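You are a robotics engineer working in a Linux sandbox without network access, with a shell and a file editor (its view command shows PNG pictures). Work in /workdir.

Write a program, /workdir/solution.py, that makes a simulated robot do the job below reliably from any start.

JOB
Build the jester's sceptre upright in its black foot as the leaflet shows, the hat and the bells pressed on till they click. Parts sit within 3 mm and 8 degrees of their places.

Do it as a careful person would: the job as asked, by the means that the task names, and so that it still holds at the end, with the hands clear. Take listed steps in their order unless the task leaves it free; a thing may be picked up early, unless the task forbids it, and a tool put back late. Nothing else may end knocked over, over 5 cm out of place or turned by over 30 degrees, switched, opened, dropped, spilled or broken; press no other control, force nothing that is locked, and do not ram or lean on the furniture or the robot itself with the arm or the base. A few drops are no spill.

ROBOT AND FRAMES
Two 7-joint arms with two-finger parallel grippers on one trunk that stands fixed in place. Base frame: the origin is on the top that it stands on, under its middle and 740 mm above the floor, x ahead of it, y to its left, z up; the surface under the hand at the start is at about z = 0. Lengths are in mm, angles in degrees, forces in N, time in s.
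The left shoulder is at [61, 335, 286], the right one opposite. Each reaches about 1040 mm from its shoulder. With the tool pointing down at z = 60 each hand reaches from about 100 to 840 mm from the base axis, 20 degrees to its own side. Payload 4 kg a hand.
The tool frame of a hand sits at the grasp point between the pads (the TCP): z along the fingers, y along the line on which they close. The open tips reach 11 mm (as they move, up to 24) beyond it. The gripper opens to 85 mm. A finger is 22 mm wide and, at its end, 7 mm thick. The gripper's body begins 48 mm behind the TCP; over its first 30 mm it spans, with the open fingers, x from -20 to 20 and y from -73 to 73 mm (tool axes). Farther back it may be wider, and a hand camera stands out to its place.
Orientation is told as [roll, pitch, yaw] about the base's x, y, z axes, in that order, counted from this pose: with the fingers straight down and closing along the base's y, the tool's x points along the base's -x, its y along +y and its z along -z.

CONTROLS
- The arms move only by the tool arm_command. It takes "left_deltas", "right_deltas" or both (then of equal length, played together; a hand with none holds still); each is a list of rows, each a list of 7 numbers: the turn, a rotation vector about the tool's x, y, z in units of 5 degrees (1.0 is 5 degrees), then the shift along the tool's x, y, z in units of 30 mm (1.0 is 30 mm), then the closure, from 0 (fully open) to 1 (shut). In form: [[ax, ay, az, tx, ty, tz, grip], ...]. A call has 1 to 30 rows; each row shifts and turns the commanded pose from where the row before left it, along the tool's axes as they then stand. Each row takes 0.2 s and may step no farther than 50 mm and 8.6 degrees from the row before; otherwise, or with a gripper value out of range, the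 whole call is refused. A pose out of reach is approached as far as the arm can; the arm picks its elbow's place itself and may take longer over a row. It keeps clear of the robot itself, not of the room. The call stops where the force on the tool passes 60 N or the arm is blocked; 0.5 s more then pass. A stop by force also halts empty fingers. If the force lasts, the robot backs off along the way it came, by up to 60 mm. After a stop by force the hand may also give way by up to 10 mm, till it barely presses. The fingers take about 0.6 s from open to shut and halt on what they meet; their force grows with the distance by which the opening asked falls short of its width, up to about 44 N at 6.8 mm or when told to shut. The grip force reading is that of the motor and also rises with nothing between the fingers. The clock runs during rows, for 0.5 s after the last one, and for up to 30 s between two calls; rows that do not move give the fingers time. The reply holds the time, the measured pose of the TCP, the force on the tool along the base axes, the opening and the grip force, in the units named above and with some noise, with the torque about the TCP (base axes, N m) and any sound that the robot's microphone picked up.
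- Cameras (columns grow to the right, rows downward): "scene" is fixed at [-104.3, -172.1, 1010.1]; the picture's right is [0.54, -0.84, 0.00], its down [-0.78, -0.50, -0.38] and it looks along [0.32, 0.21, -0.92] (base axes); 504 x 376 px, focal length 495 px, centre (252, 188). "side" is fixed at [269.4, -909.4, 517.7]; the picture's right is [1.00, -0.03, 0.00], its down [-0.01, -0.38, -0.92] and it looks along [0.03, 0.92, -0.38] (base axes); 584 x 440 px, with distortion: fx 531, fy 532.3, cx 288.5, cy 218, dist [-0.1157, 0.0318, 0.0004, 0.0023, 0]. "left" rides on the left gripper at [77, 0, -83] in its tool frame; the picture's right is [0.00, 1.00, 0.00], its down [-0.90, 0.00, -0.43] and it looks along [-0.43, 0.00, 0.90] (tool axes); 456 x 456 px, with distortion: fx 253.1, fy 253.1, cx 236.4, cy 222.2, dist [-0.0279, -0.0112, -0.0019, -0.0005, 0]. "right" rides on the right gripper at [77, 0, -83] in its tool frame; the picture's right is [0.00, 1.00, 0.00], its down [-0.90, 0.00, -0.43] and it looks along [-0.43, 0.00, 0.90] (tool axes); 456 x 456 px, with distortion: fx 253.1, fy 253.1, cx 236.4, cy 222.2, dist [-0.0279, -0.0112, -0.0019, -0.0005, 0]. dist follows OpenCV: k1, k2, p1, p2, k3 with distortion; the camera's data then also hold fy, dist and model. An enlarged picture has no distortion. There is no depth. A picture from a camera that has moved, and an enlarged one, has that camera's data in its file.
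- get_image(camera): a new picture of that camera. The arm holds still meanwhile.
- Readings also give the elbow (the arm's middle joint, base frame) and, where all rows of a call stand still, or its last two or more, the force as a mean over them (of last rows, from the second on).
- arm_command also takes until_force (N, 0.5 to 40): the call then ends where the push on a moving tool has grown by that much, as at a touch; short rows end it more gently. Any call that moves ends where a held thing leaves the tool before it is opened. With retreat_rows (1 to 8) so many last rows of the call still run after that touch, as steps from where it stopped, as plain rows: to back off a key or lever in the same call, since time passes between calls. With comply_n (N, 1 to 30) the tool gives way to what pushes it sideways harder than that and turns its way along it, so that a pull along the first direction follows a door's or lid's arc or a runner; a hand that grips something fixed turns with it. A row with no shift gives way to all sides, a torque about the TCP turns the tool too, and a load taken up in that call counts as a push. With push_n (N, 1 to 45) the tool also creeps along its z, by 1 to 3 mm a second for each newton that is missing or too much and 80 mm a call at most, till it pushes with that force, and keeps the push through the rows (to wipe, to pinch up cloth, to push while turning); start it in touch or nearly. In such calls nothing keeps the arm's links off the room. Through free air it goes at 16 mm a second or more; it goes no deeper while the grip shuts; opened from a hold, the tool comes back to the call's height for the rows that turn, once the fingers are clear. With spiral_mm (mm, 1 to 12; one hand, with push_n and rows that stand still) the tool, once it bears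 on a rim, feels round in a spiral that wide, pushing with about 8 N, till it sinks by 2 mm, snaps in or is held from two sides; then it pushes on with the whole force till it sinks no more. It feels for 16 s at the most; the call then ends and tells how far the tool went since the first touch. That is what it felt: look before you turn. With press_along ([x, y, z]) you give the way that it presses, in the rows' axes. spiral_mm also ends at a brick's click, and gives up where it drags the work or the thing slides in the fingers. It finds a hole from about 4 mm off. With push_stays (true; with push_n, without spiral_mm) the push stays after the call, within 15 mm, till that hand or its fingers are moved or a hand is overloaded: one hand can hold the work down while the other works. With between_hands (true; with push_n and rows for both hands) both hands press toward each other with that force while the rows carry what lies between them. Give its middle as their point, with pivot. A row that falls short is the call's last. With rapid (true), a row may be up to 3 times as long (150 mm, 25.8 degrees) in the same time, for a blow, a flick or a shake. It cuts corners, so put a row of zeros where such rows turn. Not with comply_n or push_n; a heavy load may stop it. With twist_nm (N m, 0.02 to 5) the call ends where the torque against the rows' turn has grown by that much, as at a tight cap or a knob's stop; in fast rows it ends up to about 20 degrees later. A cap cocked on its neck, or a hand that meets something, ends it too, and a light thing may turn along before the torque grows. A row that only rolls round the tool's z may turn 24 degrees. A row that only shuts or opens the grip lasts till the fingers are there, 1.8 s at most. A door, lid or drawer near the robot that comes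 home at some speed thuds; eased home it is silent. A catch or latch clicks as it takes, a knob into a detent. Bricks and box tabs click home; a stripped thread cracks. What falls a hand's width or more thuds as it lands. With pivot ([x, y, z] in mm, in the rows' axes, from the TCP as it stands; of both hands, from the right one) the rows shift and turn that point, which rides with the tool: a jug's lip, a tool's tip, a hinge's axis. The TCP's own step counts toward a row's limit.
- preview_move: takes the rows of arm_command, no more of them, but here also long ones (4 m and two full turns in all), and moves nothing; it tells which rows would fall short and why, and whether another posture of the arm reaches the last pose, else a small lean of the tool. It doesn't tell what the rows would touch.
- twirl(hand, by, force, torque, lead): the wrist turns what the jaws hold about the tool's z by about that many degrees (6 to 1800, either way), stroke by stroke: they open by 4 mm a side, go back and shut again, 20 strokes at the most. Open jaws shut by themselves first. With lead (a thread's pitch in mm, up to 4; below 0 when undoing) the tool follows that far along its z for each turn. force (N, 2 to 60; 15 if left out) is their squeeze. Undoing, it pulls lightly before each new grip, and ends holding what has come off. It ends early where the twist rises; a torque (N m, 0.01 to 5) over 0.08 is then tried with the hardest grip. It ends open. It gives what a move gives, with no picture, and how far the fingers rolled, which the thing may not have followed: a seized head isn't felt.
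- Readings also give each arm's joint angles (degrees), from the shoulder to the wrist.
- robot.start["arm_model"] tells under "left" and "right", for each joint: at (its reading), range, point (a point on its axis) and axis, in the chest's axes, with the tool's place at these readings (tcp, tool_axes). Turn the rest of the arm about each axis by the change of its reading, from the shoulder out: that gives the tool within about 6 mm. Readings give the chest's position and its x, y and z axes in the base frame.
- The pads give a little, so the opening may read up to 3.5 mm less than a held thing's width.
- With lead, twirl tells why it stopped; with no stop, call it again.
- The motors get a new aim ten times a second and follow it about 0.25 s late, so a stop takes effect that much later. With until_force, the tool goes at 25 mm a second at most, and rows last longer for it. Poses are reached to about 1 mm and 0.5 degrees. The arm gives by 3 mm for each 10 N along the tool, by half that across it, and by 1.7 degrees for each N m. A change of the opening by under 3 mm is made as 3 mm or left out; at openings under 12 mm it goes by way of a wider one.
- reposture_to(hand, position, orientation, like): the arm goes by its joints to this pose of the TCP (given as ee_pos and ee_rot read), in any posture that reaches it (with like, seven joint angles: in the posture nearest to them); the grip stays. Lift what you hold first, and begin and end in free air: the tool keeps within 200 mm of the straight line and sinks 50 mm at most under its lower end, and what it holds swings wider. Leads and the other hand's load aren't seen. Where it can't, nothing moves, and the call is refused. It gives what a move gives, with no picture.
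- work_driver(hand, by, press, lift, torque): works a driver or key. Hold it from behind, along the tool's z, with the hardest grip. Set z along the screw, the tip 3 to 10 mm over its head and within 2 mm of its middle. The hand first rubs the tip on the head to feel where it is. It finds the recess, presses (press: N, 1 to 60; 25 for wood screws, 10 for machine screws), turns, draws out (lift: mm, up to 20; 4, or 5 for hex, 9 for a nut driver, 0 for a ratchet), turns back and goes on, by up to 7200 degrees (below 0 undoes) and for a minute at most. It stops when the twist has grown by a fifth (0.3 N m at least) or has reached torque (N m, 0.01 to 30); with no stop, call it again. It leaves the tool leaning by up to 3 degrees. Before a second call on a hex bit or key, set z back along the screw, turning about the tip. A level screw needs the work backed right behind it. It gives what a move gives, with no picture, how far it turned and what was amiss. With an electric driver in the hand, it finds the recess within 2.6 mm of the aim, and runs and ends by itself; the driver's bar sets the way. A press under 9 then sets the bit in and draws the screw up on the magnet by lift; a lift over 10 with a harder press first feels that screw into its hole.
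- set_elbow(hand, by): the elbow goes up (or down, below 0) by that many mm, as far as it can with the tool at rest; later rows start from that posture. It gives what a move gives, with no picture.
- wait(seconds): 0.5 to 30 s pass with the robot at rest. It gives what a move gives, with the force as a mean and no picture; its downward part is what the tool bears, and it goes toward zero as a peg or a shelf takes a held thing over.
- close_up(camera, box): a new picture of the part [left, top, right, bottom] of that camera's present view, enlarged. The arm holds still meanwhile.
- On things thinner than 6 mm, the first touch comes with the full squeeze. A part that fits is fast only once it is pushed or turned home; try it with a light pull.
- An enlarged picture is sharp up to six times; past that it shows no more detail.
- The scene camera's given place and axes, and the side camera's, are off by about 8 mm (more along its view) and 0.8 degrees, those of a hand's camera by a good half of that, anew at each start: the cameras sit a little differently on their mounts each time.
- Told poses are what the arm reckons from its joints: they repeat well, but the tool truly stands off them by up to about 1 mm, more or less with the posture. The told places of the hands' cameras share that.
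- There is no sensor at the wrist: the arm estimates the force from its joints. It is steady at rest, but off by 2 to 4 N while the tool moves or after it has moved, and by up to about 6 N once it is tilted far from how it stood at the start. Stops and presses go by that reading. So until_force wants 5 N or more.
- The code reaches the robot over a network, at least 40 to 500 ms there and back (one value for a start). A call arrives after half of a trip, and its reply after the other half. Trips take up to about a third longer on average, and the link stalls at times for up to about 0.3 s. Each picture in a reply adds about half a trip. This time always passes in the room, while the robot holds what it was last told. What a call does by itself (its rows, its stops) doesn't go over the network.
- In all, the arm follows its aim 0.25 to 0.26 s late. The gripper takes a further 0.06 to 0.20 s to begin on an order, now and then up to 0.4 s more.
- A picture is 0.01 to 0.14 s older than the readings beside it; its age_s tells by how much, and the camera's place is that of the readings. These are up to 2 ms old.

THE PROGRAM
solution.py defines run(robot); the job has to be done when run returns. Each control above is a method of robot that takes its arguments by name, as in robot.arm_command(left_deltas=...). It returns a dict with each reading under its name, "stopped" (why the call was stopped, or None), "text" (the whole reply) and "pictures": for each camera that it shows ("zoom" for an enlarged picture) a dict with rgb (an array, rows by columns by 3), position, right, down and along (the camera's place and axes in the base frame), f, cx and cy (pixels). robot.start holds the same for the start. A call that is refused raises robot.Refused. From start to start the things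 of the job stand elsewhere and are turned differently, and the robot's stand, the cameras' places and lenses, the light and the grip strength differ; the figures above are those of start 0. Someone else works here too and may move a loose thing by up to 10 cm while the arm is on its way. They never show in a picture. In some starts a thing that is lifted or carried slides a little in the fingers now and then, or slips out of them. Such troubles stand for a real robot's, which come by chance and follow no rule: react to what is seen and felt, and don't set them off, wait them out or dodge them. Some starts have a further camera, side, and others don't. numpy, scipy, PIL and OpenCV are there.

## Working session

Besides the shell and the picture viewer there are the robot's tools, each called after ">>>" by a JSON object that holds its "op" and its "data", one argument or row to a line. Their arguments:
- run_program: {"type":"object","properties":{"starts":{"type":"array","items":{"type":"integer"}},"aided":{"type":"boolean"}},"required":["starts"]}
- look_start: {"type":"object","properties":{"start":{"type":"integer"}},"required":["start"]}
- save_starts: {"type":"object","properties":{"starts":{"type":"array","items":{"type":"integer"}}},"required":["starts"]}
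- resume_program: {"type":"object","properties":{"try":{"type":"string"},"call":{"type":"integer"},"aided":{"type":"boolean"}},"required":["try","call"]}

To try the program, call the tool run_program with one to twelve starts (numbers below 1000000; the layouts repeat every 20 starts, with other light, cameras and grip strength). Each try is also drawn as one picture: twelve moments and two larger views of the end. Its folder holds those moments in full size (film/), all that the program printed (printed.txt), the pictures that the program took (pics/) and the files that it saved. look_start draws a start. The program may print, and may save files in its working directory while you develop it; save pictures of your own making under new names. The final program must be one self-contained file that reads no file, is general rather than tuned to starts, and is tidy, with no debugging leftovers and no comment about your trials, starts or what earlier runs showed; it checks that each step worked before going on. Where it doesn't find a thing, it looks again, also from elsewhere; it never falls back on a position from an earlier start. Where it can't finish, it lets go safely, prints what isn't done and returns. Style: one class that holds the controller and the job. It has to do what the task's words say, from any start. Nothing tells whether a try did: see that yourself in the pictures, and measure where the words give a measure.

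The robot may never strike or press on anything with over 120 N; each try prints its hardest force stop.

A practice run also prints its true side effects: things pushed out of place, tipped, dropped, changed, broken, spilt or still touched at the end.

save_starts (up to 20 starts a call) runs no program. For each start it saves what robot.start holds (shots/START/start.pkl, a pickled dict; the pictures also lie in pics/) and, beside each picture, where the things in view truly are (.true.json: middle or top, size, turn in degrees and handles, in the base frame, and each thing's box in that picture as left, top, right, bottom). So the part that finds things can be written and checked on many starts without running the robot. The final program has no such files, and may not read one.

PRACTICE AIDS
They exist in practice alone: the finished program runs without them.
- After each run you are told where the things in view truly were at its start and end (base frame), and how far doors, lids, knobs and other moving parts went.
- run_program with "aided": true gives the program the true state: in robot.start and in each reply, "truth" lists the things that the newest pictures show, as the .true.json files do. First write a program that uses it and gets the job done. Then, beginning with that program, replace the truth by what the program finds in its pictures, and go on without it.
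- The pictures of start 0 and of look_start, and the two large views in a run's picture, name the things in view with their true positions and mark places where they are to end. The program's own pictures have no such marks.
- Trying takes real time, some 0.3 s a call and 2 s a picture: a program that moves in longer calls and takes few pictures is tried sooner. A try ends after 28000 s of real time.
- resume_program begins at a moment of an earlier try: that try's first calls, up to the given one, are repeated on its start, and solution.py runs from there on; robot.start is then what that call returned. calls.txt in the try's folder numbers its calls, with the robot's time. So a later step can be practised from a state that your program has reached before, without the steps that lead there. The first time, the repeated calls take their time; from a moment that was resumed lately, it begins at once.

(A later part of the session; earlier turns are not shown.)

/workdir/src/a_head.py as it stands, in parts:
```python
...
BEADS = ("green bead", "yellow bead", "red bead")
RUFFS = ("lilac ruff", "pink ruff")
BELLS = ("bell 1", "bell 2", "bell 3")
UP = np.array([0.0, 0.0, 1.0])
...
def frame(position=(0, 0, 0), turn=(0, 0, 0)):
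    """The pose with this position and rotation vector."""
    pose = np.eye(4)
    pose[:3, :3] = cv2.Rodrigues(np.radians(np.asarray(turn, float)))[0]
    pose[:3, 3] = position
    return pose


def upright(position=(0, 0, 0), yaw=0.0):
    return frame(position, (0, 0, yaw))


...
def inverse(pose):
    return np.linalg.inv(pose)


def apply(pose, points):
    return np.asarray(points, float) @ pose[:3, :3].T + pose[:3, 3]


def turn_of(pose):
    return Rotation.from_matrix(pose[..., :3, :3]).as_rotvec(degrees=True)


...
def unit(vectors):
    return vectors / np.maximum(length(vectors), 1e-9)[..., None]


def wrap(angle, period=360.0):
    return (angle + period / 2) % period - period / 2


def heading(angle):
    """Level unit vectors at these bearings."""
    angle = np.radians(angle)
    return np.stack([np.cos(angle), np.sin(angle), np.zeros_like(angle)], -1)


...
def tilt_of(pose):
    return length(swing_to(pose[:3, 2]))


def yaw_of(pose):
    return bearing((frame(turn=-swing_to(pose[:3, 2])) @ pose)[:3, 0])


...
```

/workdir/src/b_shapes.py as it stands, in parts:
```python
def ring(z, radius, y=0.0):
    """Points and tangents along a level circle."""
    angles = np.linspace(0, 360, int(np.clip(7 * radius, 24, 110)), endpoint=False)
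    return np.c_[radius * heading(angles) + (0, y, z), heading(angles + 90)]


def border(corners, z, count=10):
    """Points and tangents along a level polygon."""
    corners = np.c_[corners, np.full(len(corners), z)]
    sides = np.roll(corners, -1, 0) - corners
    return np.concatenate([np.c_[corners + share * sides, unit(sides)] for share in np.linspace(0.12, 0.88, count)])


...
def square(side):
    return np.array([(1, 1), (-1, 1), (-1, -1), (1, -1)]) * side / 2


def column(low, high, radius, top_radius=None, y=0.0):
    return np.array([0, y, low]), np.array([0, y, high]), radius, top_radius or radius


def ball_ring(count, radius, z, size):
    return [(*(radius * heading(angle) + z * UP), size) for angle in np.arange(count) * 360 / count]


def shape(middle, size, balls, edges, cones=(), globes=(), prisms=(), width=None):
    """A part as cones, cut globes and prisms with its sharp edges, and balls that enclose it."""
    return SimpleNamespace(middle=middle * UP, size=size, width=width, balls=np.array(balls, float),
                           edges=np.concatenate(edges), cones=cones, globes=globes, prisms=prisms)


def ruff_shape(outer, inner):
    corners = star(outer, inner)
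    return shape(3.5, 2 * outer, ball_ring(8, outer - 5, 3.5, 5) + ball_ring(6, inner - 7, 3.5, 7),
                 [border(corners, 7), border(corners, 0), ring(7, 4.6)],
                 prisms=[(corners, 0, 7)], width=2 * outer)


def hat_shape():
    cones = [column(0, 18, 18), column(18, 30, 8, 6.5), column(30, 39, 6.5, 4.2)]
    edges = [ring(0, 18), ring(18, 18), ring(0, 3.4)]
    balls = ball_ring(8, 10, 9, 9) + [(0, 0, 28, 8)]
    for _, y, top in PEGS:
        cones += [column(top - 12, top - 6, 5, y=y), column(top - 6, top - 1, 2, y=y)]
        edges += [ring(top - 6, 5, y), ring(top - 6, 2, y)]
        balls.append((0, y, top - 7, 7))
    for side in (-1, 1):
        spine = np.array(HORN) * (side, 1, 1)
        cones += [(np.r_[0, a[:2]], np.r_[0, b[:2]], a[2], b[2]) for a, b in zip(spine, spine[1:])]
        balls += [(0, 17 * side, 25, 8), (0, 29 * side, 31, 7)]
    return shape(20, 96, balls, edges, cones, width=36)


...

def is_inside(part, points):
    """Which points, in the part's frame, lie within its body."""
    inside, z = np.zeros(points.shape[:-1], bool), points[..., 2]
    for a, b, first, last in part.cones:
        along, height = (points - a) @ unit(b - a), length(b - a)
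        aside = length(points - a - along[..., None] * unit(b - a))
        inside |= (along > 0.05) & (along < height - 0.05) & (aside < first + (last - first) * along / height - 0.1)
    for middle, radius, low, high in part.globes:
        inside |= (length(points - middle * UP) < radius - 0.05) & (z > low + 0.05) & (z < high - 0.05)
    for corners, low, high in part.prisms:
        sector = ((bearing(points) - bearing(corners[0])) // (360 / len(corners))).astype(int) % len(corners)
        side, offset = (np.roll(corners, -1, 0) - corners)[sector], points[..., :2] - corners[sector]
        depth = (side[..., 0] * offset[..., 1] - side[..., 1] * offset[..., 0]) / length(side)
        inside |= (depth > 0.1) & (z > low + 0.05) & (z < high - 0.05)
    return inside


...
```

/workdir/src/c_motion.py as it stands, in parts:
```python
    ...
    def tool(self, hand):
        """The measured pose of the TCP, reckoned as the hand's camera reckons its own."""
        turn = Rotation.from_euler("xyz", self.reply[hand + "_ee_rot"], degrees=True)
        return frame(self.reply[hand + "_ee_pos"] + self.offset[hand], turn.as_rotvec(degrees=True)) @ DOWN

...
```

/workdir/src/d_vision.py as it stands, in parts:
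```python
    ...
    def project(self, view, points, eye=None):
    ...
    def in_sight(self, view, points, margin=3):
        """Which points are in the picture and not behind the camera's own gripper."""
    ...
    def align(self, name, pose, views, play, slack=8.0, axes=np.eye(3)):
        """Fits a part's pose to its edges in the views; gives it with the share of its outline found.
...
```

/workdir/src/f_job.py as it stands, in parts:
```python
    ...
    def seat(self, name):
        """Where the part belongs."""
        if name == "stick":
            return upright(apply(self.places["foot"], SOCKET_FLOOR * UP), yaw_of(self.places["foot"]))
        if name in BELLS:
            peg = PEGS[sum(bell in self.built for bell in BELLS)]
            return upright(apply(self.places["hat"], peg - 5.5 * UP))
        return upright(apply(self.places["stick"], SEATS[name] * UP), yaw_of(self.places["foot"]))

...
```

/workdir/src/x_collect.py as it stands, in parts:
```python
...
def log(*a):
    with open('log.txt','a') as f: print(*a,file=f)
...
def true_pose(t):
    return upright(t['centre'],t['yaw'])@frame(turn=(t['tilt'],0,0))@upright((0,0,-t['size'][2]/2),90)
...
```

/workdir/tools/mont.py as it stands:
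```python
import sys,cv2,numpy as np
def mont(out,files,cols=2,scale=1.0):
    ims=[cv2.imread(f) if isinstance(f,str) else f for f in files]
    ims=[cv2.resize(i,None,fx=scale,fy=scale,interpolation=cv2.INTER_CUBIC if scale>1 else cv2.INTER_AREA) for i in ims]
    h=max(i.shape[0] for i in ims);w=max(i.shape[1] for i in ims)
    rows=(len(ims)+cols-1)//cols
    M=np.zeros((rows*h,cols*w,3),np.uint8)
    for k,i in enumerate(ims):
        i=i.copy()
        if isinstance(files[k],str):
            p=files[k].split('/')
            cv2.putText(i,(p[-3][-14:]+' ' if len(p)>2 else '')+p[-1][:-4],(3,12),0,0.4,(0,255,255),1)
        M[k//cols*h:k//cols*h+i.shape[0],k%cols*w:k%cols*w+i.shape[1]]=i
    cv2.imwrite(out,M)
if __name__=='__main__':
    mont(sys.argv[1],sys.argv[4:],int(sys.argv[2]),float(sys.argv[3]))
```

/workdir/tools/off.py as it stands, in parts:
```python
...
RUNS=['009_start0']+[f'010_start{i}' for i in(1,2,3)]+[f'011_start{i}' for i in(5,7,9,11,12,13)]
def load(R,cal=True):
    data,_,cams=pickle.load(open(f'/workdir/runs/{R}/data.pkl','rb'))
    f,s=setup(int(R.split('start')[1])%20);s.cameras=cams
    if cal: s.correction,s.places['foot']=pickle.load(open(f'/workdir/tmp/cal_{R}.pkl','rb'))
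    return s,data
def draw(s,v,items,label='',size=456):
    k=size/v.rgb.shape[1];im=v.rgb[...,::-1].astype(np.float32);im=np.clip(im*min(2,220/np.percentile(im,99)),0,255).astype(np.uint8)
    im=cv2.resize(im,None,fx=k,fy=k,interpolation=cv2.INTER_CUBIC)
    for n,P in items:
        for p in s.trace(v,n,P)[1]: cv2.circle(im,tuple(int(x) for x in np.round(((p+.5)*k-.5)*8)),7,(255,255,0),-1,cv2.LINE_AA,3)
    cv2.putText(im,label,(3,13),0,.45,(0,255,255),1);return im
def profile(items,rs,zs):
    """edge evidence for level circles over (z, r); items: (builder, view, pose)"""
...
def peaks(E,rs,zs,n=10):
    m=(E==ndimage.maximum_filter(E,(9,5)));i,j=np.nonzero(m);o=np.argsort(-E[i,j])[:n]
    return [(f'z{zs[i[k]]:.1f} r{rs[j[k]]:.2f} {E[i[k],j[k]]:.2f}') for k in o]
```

View /workdir/tmp/a.png

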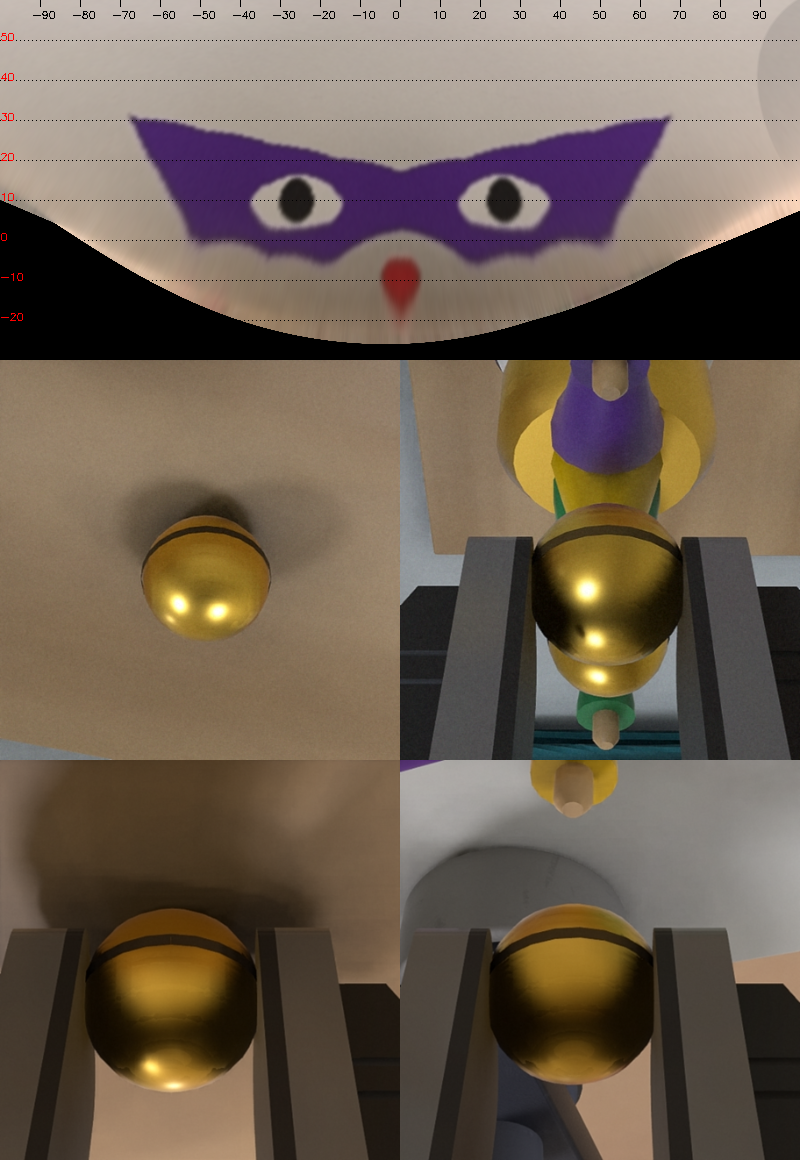

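```bash
cd /workdir; export OMP_NUM_THREADS=1 OPENBLAS_NUM_THREADS=1; python3 - <<'E'
s=open('src/b_shapes.py').read()
i=s.index("def hat_shape");j=s.index("def is_inside")
s=s[:i]+'''def mask_edges():
    """Points and tangents along the mask that is painted on the head."""
    around = heading(np.linspace(0, 360, 15))[:, :2]
    rim = np.concatenate([np.linspace(a, b, 12, endpoint=False) for a, b in zip(MASK, MASK[1:])])
    lines = []
    for curve, side in product((rim, (26, 9.5) + around * (11.5, 7), (26, 10) + around * (4.3, 5.5)), (-1, 1)):
        level, rise, _ = heading(curve[:, 1]).T[..., None]
        points = 21.8 * (level * heading(180 + side * curve[:, 0]) + rise * UP) + 19 * UP
        lines.append(np.c_[points, unit(np.gradient(points, axis=0))])
    return np.concatenate(lines)


def peg_lines(y, z):
    """The cones and edges of a peg that stands at this place on its horn's end."""
    return [column(z - 4.7, z, 4.9, y=y), column(z, z + 4.3, 2.2, y=y)], [ring(z, 4.9, y), ring(z, 2.2, y), ring(z + 4.3, 2.2, y)]


def hat_shape():
    cones = [column(1, 14, 17.9), column(14, 18, 17.9, 14.9), column(14, 26, 10, 6.7), column(26, 39.3, 6.7, 4.2)]
    edges = [ring(0, 16.8), ring(1, 17.9), ring(14, 17.9), ring(18, 14.9), ring(0, 4.2)]
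    balls = ball_ring(8, 10, 9, 9) + [(0, 0, 28, 8)]
    for _, y, z in PEGS:
        cones += peg_lines(y, z)[0]
        edges += peg_lines(y, z)[1]
        balls.append((0, y, z - 1, 7))
    for side in (-1, 1):
        spine = np.array([(7, 18.4, 9), (20, 26.1, 6.4), (38, 31.5, 4)]) * (side, 1, 1)
        cones += [(np.r_[0, a[:2]], np.r_[0, b[:2]], a[2], b[2]) for a, b in zip(spine, spine[1:])]
        balls += [(0, 17 * side, 24, 8), (0, 29 * side, 29, 7)]
    return shape(20, 96, balls, edges, cones, width=36)


def peg_shape():
    cones, edges = peg_lines(0, 0)
    return shape(0, 12, [(0, 0, 0, 6)], edges, cones)


MOUNT = frame((77, 0, -83.4), (0, -25.5, 0)) @ upright(yaw=90)
MASK = [(0, 17.5), (68, 31), (52, 0)]
PEGS = np.array([(0, 0, 44.0), (0, 40, 39.0), (0, -40, 39.0)])
PEG_LENGTH = 5.0
STICK_LENGTH = 204.0
FOOT_HEIGHT = 30.0
SOCKET_FLOOR = 10.0
SEATS = {"green bead": 90.0, "yellow bead": 105.6, "red bead": 121.4, "lilac ruff": 137.3,
         "pink ruff": 144.3, "head": 151.2, "hat": 190.5}
TIP_EDGES = [ring(189, 3.95), ring(203, 3), ring(204, 2.1)]
TIP_CONES = [column(170, 189, 3.95), column(189, 203, 3)]
SHAPES = {
    "foot": shape(25, 104, ball_ring(24, 44, 8, 9) + ball_ring(12, 28, 12, 10) + [(0, 0, 14, 20)],
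                  [border(square(12.5), 30, 30), ring(29.1, 19.7), ring(22.1, 22), ring(14.4, 51.9)],
                  [column(0, 14.4, 51.9), column(22.1, 29.1, 22, 19.7)]),
    "stand": shape(12, 50, ball_ring(8, 13, 12, 14), [border(square(36), 24)]),
    "stick": shape(102, 204, np.r_[np.linspace((0, 0, 7, 8), (0, 0, 85, 12), 10),
                                   np.linspace((0, 0, 95, 5), (0, 0, 200, 5), 16)],
                   [ring(20, 9), ring(90, 11), ring(90, 3.95), *TIP_EDGES],
                   [column(20, 85, 9), column(85, 90, 11), column(90, 170, 3.95), *TIP_CONES], width=8),
    "tip": shape(196, 40, [(0, 0, 196, 9)], TIP_EDGES, TIP_CONES),
    "peg": peg_shape(),
    "lilac ruff": ruff_shape(29.1, 19.2),
    "pink ruff": ruff_shape(23.1, 15.25),
    "head": shape(19, 44, [(0, 0, 19, 22)], [ring(38, 4.45), ring(0, 4.45), mask_edges()],
                  globes=[(19.1, 21.85, 0, 38)], width=44),
    "hat": hat_shape(),
    **dict.fromkeys(BEADS, shape(8, 26, [(0, 0, 8, 13)], [ring(z, r) for z in (0, 16) for r in (4.45, 10.25)],
                                 globes=[(8, 12.9, 0, 16)], width=26)),
    **dict.fromkeys(BELLS, shape(7, 17, [(0, 0, 7, 8.5)], [ring(0, 4.6), ring(0, 2.5), ring(6.15, 8.4), ring(7.35, 8.4)],
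                                 globes=[(7, 8.4, 0, 16)], width=17)),
}


'''+s[j:]
s=s.replace("border(corners, 0), ring(7, 4.6)]","border(corners, 0), ring(7, 4.3), ring(0, 4.3)]")
open('src/b_shapes.py','w').write(s)
s=open('src/f_job.py').read()
s=s.replace("peg - 5.5 * UP","peg")
open('src/f_job.py','w').write(s)
E
cat > tmp/d.py <<'E'
exec(open('tools/off.py').read())
items=[];ims=[];i2=[]
for R in RUNS:
    s,data=load(R);o=[]
    for tag,n,v,t in data:
        if tag=='target' and n not in BELLS:
            T=true_pose(t['stick']);P,sc=s.align('tip',T,[v],(4,4,0,0,0,0),6);o.append(f"{(P-T)[:2,3].round(1)}{sc:.2f}");items.append((s,v,P))
            if R=='011_start7' and n in('green bead','red bead','head','hat'): ims.append(draw(s,v,[('tip',P)],size=912)[228:-228,228:-228])
        if n=='stick' and tag in('near','after','held1','held2'):
            T=true_pose(t['stick']);P,sc=s.align('stick',T,[v],(2,2,0,1,1,0),3);o.append(f"{tag[0]}{sc:.2f}");i2.append((s,v,P))
            if R=='011_start7' and tag in('near','held2'):
                im=draw(s,v,[('stick',P)],size=912);ims+=[im[:456,228:-228],im[456:,228:-228]]
    print(R,*o)
rs=np.arange(1,6,.05);zs=np.arange(180,208,.25);print(peaks(profile(i2[::4]+i2[3::4],rs,zs),rs,zs,6))
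rs=np.arange(3,13,.1);zs=np.arange(10,100,.5);print(peaks(profile(i2[::4]+i2[3::4],rs,zs),rs,zs,8))
mont('tmp/a.png',ims,4)
E
python3 tmp/d.py | tr -s ' '
```

```text
009_start0 n0.77 h0.73 h0.73 a0.81 [ 0.6 -0.3]0.54 [ 0.4 -0.2]0.62 [ 0.5 -0.3]0.65 [ 0.7 -0.2]0.61 [ 0.7 -0.4]0.63 [ 0.8 -0.2]0.56
010_start1 n0.76 h0.67 h0.70 a0.75 [ 0.9 -0. ]0.61 [1. 0.1]0.52 [ 0.4 -0.1]0.75 [0. 0.2]0.52 [ 0.3 -0.3]0.54 [0.9 0. ]0.58 [0. 0.]0.62
010_start2 n0.72 h0.76 h0.74 a0.74 [-0.3 0.2]0.63 [-0.6 0.6]0.71 [-0.3 0.5]0.61 [-0.3 0.3]0.67 [-0.2 0.7]0.63 [-0.3 0.2]0.57 [-0.5 0.5]0.69
010_start3 n0.73 h0.71 h0.74 a0.77 [ 0. -0.]0.62 [ 0.3 -0.1]0.61 [ 0.1 -0. ]0.68 [0.1 0. ]0.61 [ 0.5 -0.1]0.58 [ 0.1 -0.2]0.49 [ 0.1 -0.4]0.70
011_start5 n0.76 h0.68 h0.65 a0.73 [-0.2 -0.2]0.63 [-0.5 -0.2]0.70 [-0.3 -0.2]0.70 [-0.3 -0.3]0.66 [-0.2 -0.6]0.59 [-0.2 -0.4]0.53 [-0.3 -0.3]0.66
011_start7 n0.74 h0.73 h0.77 a0.75 [-0.9 -0.3]0.67 [-0.7 -0.3]0.68 [-0.6 -0.1]0.63 [-0.8 -0.3]0.62 [-0.7 -0.2]0.62 [-0.7 -0.3]0.61 [-0.7 -0.3]0.73
011_start9 n0.76 h0.66 h0.71 a0.69 [0.2 0.1]0.70 [ 0.5 -0. ]0.61 [0.1 0.1]0.59 [ 0.3 -0. ]0.52 [ 0.3 -0.2]0.73 [0.4 0.1]0.56 [ 0.1 -0.1]0.75
011_start11 n0.74 h0.76 h0.77 a0.72 [-0.2 0. ]0.64 [0. 0.3]0.67 [-0.3 0.4]0.62 [-0.2 0.5]0.69 [0.1 0.5]0.61 [0.1 0.3]0.65 [-0. 0.3]0.68
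011_start12 n0.72 h0.70 h0.72 a0.77 [0.6 0.2]0.69 [0.4 0.2]0.63 [0.5 0. ]0.61 [0.7 0.1]0.65 [ 0.6 -0.1]0.64 [ 0.6 -0.1]0.67 [0.5 0.3]0.55
011_start13 n0.75 h0.69 h0.71 a0.75 [ 0.6 -0.8]0.65 [ 0.4 -0.2]0.67 [ 0.4 -0.5]0.61 [ 0.5 -0.4]0.63 [ 0.6 -0.6]0.67 [ 0.4 -0.3]0.65 [ 0.5 -0.6]0.72
['z204.5 r2.05 1.47', 'z202.8 r3.05 1.32', 'z187.5 r4.15 0.79', 'z196.8 r3.00 0.72', 'z180.2 r4.10 0.69', 'z190.0 r2.85 0.58']
['z89.0 r11.10 3.41', 'z91.5 r4.20 2.53', 'z44.5 r9.10 2.03', 'z48.0 r8.20 2.03', 'z20.5 r6.90 1.94', 'z52.5 r7.10 1.91', 'z74.0 r9.80 1.87', 'z36.5 r9.50 1.85']
```

View /workdir/tmp/a.png

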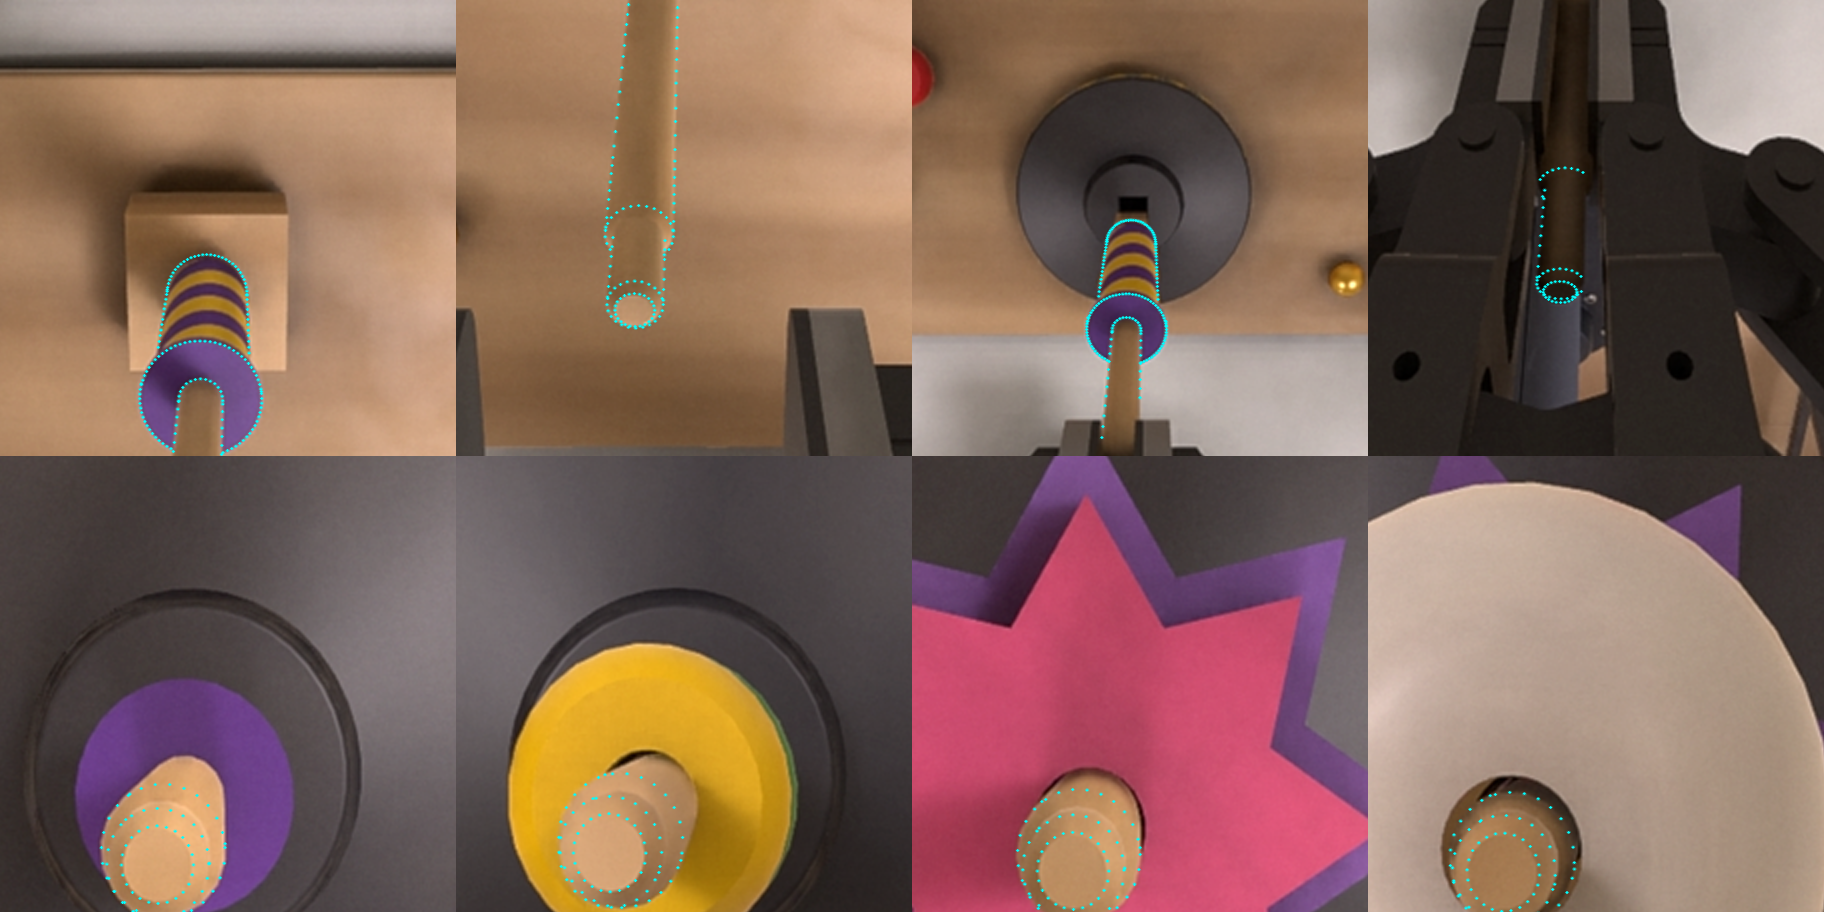

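```bash
cd /workdir; export OMP_NUM_THREADS=1 OPENBLAS_NUM_THREADS=1; sed -i 's/^TIP_EDGES.*/TIP_EDGES = [ring(188, 4), ring(202.6, 3), ring(204.2, 2.05)]/; s/^TIP_CONES.*/TIP_CONES = [column(170, 188, 4), column(188, 202.6, 3)]/; s/ring(90, 3.95)/ring(90, 4)/; s/column(90, 170, 3.95), \*TIP_CONES\], width=8/column(90, 170, 4), *TIP_CONES],\n                   prisms=[(square(11.8), 1.2, 20)], width=8/; s/\[ring(20, 9), ring(90, 11)/[border(square(11.8), 1.2, 24), ring(20, 9), ring(90, 11)/; s/^PEG_LENGTH.*/PEG_LENGTH = 5.4/' src/b_shapes.py
cat > tmp/d.py <<'E'
exec(open('tools/off.py').read())
np.set_printoptions(precision=1)
for R in ['009_start0','011_start5','011_start7','011_start11']:
    s,data=load(R);print(R)
    for n in (BEADS[1],*RUFFS[:1],'head','hat',*BELLS):
        D={d[0]:d for d in data if d[1]==n}
        if 'held2' not in D: continue
        T=true_pose(D['near'][3][n]);m=SHAPES[n].middle
        P1,s1=s.align(n,T@upright(yaw=3),[D['top'][2]],(3,3,.7,.5,.5,8),4)
        P,sc=s.align(n,P1,[D['top'][2],D['near'][2]],(2,2,1,1,1,4),2)
        v=D['held0'][2];G=inverse(v.tool)@P;o=[]
        for t in('held0','held1','held2'):
            v=D[t][2];Q,sc=s.align(n,v.tool@G,[v],(2,.7,2.5,3,3,10*(n not in BEADS+BELLS)),5,v.tool[:3,:3]);H=inverse(v.tool)@Q
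            o.append(f"| {apply(H,m)-apply(G,m)} {turn_of(H@inverse(G)).round()} {sc:.2f}")
        if n in BELLS:
            v=D['target'][2];Q,sc=s.align('hat',true_pose(D['target'][3]['hat']),[v],(3,3,1.5,1,1,4),5);pg=Q@frame(PEGS[int(n[-1])-1])
            W,s2=s.align('peg',pg,[v],(1,1,0,0,0,0),1);o.append(f"hat z{Q[2,3]:.1f} t{tilt_of(Q):.1f} {sc:.2f} peg z{pg[2,3]:.1f} {(W-pg)[:2,3]} {s2:.2f}")
        print(' ',n[:6],f"y{wrap(yaw_of(P1)-yaw_of(T)):.0f} {s1:.2f} z{P[2,3]:.1f}",*o)
E
python3 tmp/d.py | tr -s ' ' | sed 's/\. / /g; s/\.\]/]/g; s/\[ /[/g'
cat > tmp/e.py <<'E'
exec(open('tools/off.py').read())
F={}
for R in RUNS:
    s,data=load(R)
    for tag,nm,v,t in [d for d in data if d[0]=='wide'][:3]:
        def samp(p):
            p=p[s.in_sight(v,p)]
            return cv2.remap(v.rgb,np.float32(s.project(v,p))[None],None,1)[0].astype(float) if len(p)>3 else None
        g=np.mgrid[-110:111:10,-280:281:10,11:12].reshape(3,-1).T+s.board;w=np.log(np.median(samp(g),0)+6)
        F.setdefault('woodabs',[]).append([w[0]-w[1],w[2]-w[1],w[1]])
        A=heading(np.arange(0,360,30.))
        Q={n:apply(true_pose(t[n]),A*r+z*UP) for n,r,z in[*[(b,8,16) for b in BEADS],*[(b,12,7) for b in RUFFS],('head',11,36),*[(b,5,9) for b in BELLS],('stick',8,90)]}
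        H=true_pose(t['hat']);Q['hornP']=apply(H,np.linspace((0,16,24),(0,30,29),8));Q['hornG']=apply(H,np.linspace((0,-16,24),(0,-30,29),8));Q['band']=apply(H,A*3+(12,0,12));Q['hornY']=apply(H,A*2+(0,0,33));Q['foot']=apply(s.places['foot'],A*38+18*UP);Q['table']=s.board+np.linspace((-135,0,0),(-135,150,0),9)
        for n,p in Q.items():
            c=samp(p)
            if c is not None: l=np.log(c+6)-w;F.setdefault(n[:4] if 'bell' in n else n,[]).extend(np.c_[l[:,0]-l[:,1],l[:,2]-l[:,1],l.max(1)])
        l=np.log(samp(g)+6)-w;F.setdefault('wood',[]).extend(np.c_[l[:,0]-l[:,1],l[:,2]-l[:,1],l.max(1)])
for n,f in F.items(): print(n,*np.percentile(f,[10,50,90],axis=0).T)
E
python3 tmp/e.py | tr -s ' '
```

```text
009_start0
 yellow y5 0.92 z11.4 | [0.4 0.4 -0.1] [0 0 -0] 0.92 | [0.3 0.4 0.1] [0 0 -0] 0.91 | [0.2 0.4 0.1] [0 0 -0] 0.96
 lilac y0 1.00 z19.1 | [0.4 0.3 -0.4] [-0 0 -0] 0.99 | [0.1 0.3 -0.1] [-0 0 -0] 0.99 | [0.1 0.3 0 ] [-0 0 -0] 0.98
 head y-0 0.76 z11.1 | [0.2 -0.3 -0.3] [0 -0 0] 0.90 | [0.2 -0.3 -0.3] [0 -0 1] 0.91 | [-0 -0.3 0.1] [-0 0 0] 0.92
 hat y2 0.50 z33.0 | [-1.8 -0.2 -0.8] [0 0 -2] 0.75 | [-1.9 -0.1 -1 ] [0 0 -2] 0.78 | [-1.6 -0.2 -1 ] [-0 1 -1] 0.66
 bell 1 y6 1.00 z10.6 | [0.8 0.4 -1 ] [0 -0 -0] 0.77 | [0.6 0.4 -0.7] [0 -0 -0] 0.83 | [0.7 0.4 -0.9] [0 -0 -0] 0.85 hat z212.3 t0.2 0.87 peg z256.3 [0 0] 0.80
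 bell 2 y5 1.00 z11.2 | [0.4 0.5 -0.7] [0 0 -0] 0.86 | [0.5 0.5 -0.8] [0 0 -0] 0.85 | [0.4 0.5 -0.7] [0 -0 -0] 0.84 hat z212.3 t0.1 0.66 peg z251.2 [-0 0] 0.94
 bell 3 y5 1.00 z11.0 | [0.4 -0.1 -1 ] [0 0 0] 0.72 | [0.2 -0.1 -0.7] [-0 0 -0] 0.77 | [0.6 -0.1 -1.5] [-0 -1 -0] 0.75 hat z212.3 t0.2 0.66 peg z251.3 [0 -0] 0.97
011_start5
 yellow y5 0.96 z12.0 | [-0.2 -0.8 0.4] [-0 0 0] 0.98 | [-0.4 -0.8 0.7] [-0 0 0] 0.99 | [-0.5 -0.9 0.7] [0 0 0] 0.99
 lilac y0 1.00 z19.3 | [-0.2 -1 -0.1] [0 0 -0] 0.99 | [-0.3 -1 0 ] [0 -0 -0] 0.99 | [-0.4 -1.1 -3.2] [0 0 7] 0.94
 head y0 0.76 z11.6 | [0.2 0.7 0.1] [0 -0 1] 0.91 | [0.2 0.7 0.1] [0 -0 1] 0.90 | [0.2 0.7 0.1] [0 -0 1] 0.87
 hat y0 0.93 z11.3 | [-0.5 -0.9 0.2] [-0 -0 0] 0.79 | [-0.5 -0.9 0.2] [-0 -0 0] 0.77 | [-0.5 -0.9 0.2] [-0 -0 0] 0.77
 bell 1 y5 1.00 z11.6 | [-0 0.9 -0 ] [1 1 -0] 0.90 | [-0.1 0.9 0.1] [1 0 -0] 0.91 | [-0.2 1 1.1] [2 -1 -0] 0.91 hat z212.3 t0.1 0.87 peg z256.3 [0 -0] 0.90
011_start7
 yellow y3 1.00 z10.9 | [0.3 0.7 -0.2] [-0 0 0] 0.98 | [0.2 0.7 -0.1] [0 0 -0] 0.96 | [-0.2 0.8 -2.3] [-0 -2 -0] 0.93
 lilac y-0 1.00 z18.4 | [0.1 -0.9 -0.7] [1 0 -0] 0.98 | [-0.1 -0.9 -0.4] [1 0 -0] 0.97 | [-0.2 -0.9 -0.3] [1 0 -0] 0.97
 head y-1 0.89 z10.9 | [0.4 -0.7 -0.4] [-1 0 0] 0.93 | [0.3 -0.7 -0.4] [-0 0 0] 0.89 | [0.2 -0.7 -1.4] [-0 0 1] 0.88
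 hat y3 0.51 z32.7 | [-1.4 -0 -1.4] [0 -0 -1] 0.85 | [-1.5 -0.1 -1.4] [1 -0 -1] 0.82 | [-1.7 -0 -1.3] [0 -0 -1] 0.80
011_start11
 yellow y3 0.96 z11.2 | [-0.1 0.4 -0 ] [-0 0 -0] 0.97 | [-0.1 0.4 0.1] [-0 0 -0] 0.99 | [-0.2 0.4 0.1] [0 0 -0] 0.99
 lilac y-0 1.00 z18.4 | [0.6 0.9 -0.6] [0 0 0] 0.98 | [0.5 0.9 -0.5] [0 0 0] 0.98 | [0.4 0.9 -0.4] [0 0 0] 0.98
 head y-0 0.90 z11.2 | [-0.6 0.1 0.1] [0 -0 2] 0.89 | [-0.7 0.1 0.2] [-0 -0 2] 0.88 | [-0.6 0.1 0.1] [0 -0 2] 0.85
 hat y-0 0.92 z11.1 | [-0.1 0.7 0.2] [0 0 -0] 0.81 | [-0.2 0.7 0.2] [0 -0 -0] 0.80 | [-0.2 0.7 0.2] [0 0 -0] 0.78
 bell 1 y-2 1.00 z11.0 | [0.2 0.3 -0.2] [0 1 -0] 0.95 | [0 0.3 -0 ] [0 -0 -0] 0.82 | [-0.2 0.2 -0.1] [1 -0 -0] 0.94 hat z212.1 t0.1 0.85 peg z256.1 [0 -0] 0.80
 bell 2 y7 1.00 z11.3 | [-0.2 -0.2 0 ] [0 1 -0] 0.89 | [-0.4 -0.2 0.3] [0 1 -0] 0.94 | [-0 -0.2 -0.4] [0 1 -0] 0.87 hat z212.3 t0.1 0.62 peg z251.2 [0 -0] 0.95
 bell 3 y6 0.99 z11.5 | [-0.3 0.1 0.3] [-0 1 0] 0.88 | [-0.3 0.1 0.2] [-0 1 0] 0.90 | [-0 0.1 -0.1] [-0 1 0] 0.82 hat z212.4 t0.1 0.61 peg z251.3 [0 0] 0.94
woodabs [0.18 0.2 0.26] [-0.32 -0.26 -0.23] [4.23 4.51 4.67]
green bead [-1.11 -1.01 -0.54] [-0.28 -0.21 -0.08] [-0.13 0.08 0.23]
head [-0.17 -0.15 -0.13] [0.18 0.21 0.24] [0.48 0.63 0.76]
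bell [-0. 0.06 0.11] [-0.89 -0.71 -0.39] [0.02 0.17 0.4 ]
stick [-0.05 0.15 0.22] [-0.04 0.84 0.99] [-0.03 0.28 0.39]
hornP [0.07 0.15 0.24] [0.8 0.91 1.03] [0.17 0.34 0.54]
hornG [-1.01 -0.91 -0.83] [-0.25 -0.2 -0.14] [-0.01 0.05 0.14]
band [0.03 0.05 0.1 ] [-0.77 -0.68 -0.59] [-0.11 0.2 0.41]
hornY [-0. 0.01 0.05] [-1.52 -1.09 -0.53] [0.02 0.25 0.39]
foot [-0.21 -0.17 -0.13] [0.23 0.29 0.33] [-0.53 -0.29 0.02]
table [-0.24 -0.22 -0.19] [0.24 0.27 0.31] [0.48 0.65 0.86]
wood [-0.13 -0.01 0.03] [-0.07 -0. 0.27] [-0.3 0.03 0.28]
red bead [0.47 0.93 1.09] [0.22 0.3 0.36] [-0.03 0.16 0.33]
lilac ruff [0.09 0.12 0.13] [0.79 0.82 0.86] [0.52 0.65 0.78]
pink ruff [0.6 0.66 0.7 ] [0.56 0.64 0.69] [0.17 0.26 0.36]
yellow bead [-0.02 -0. 0.01] [-1.55 -1.18 -0.33] [0.23 0.36 0.51]
```

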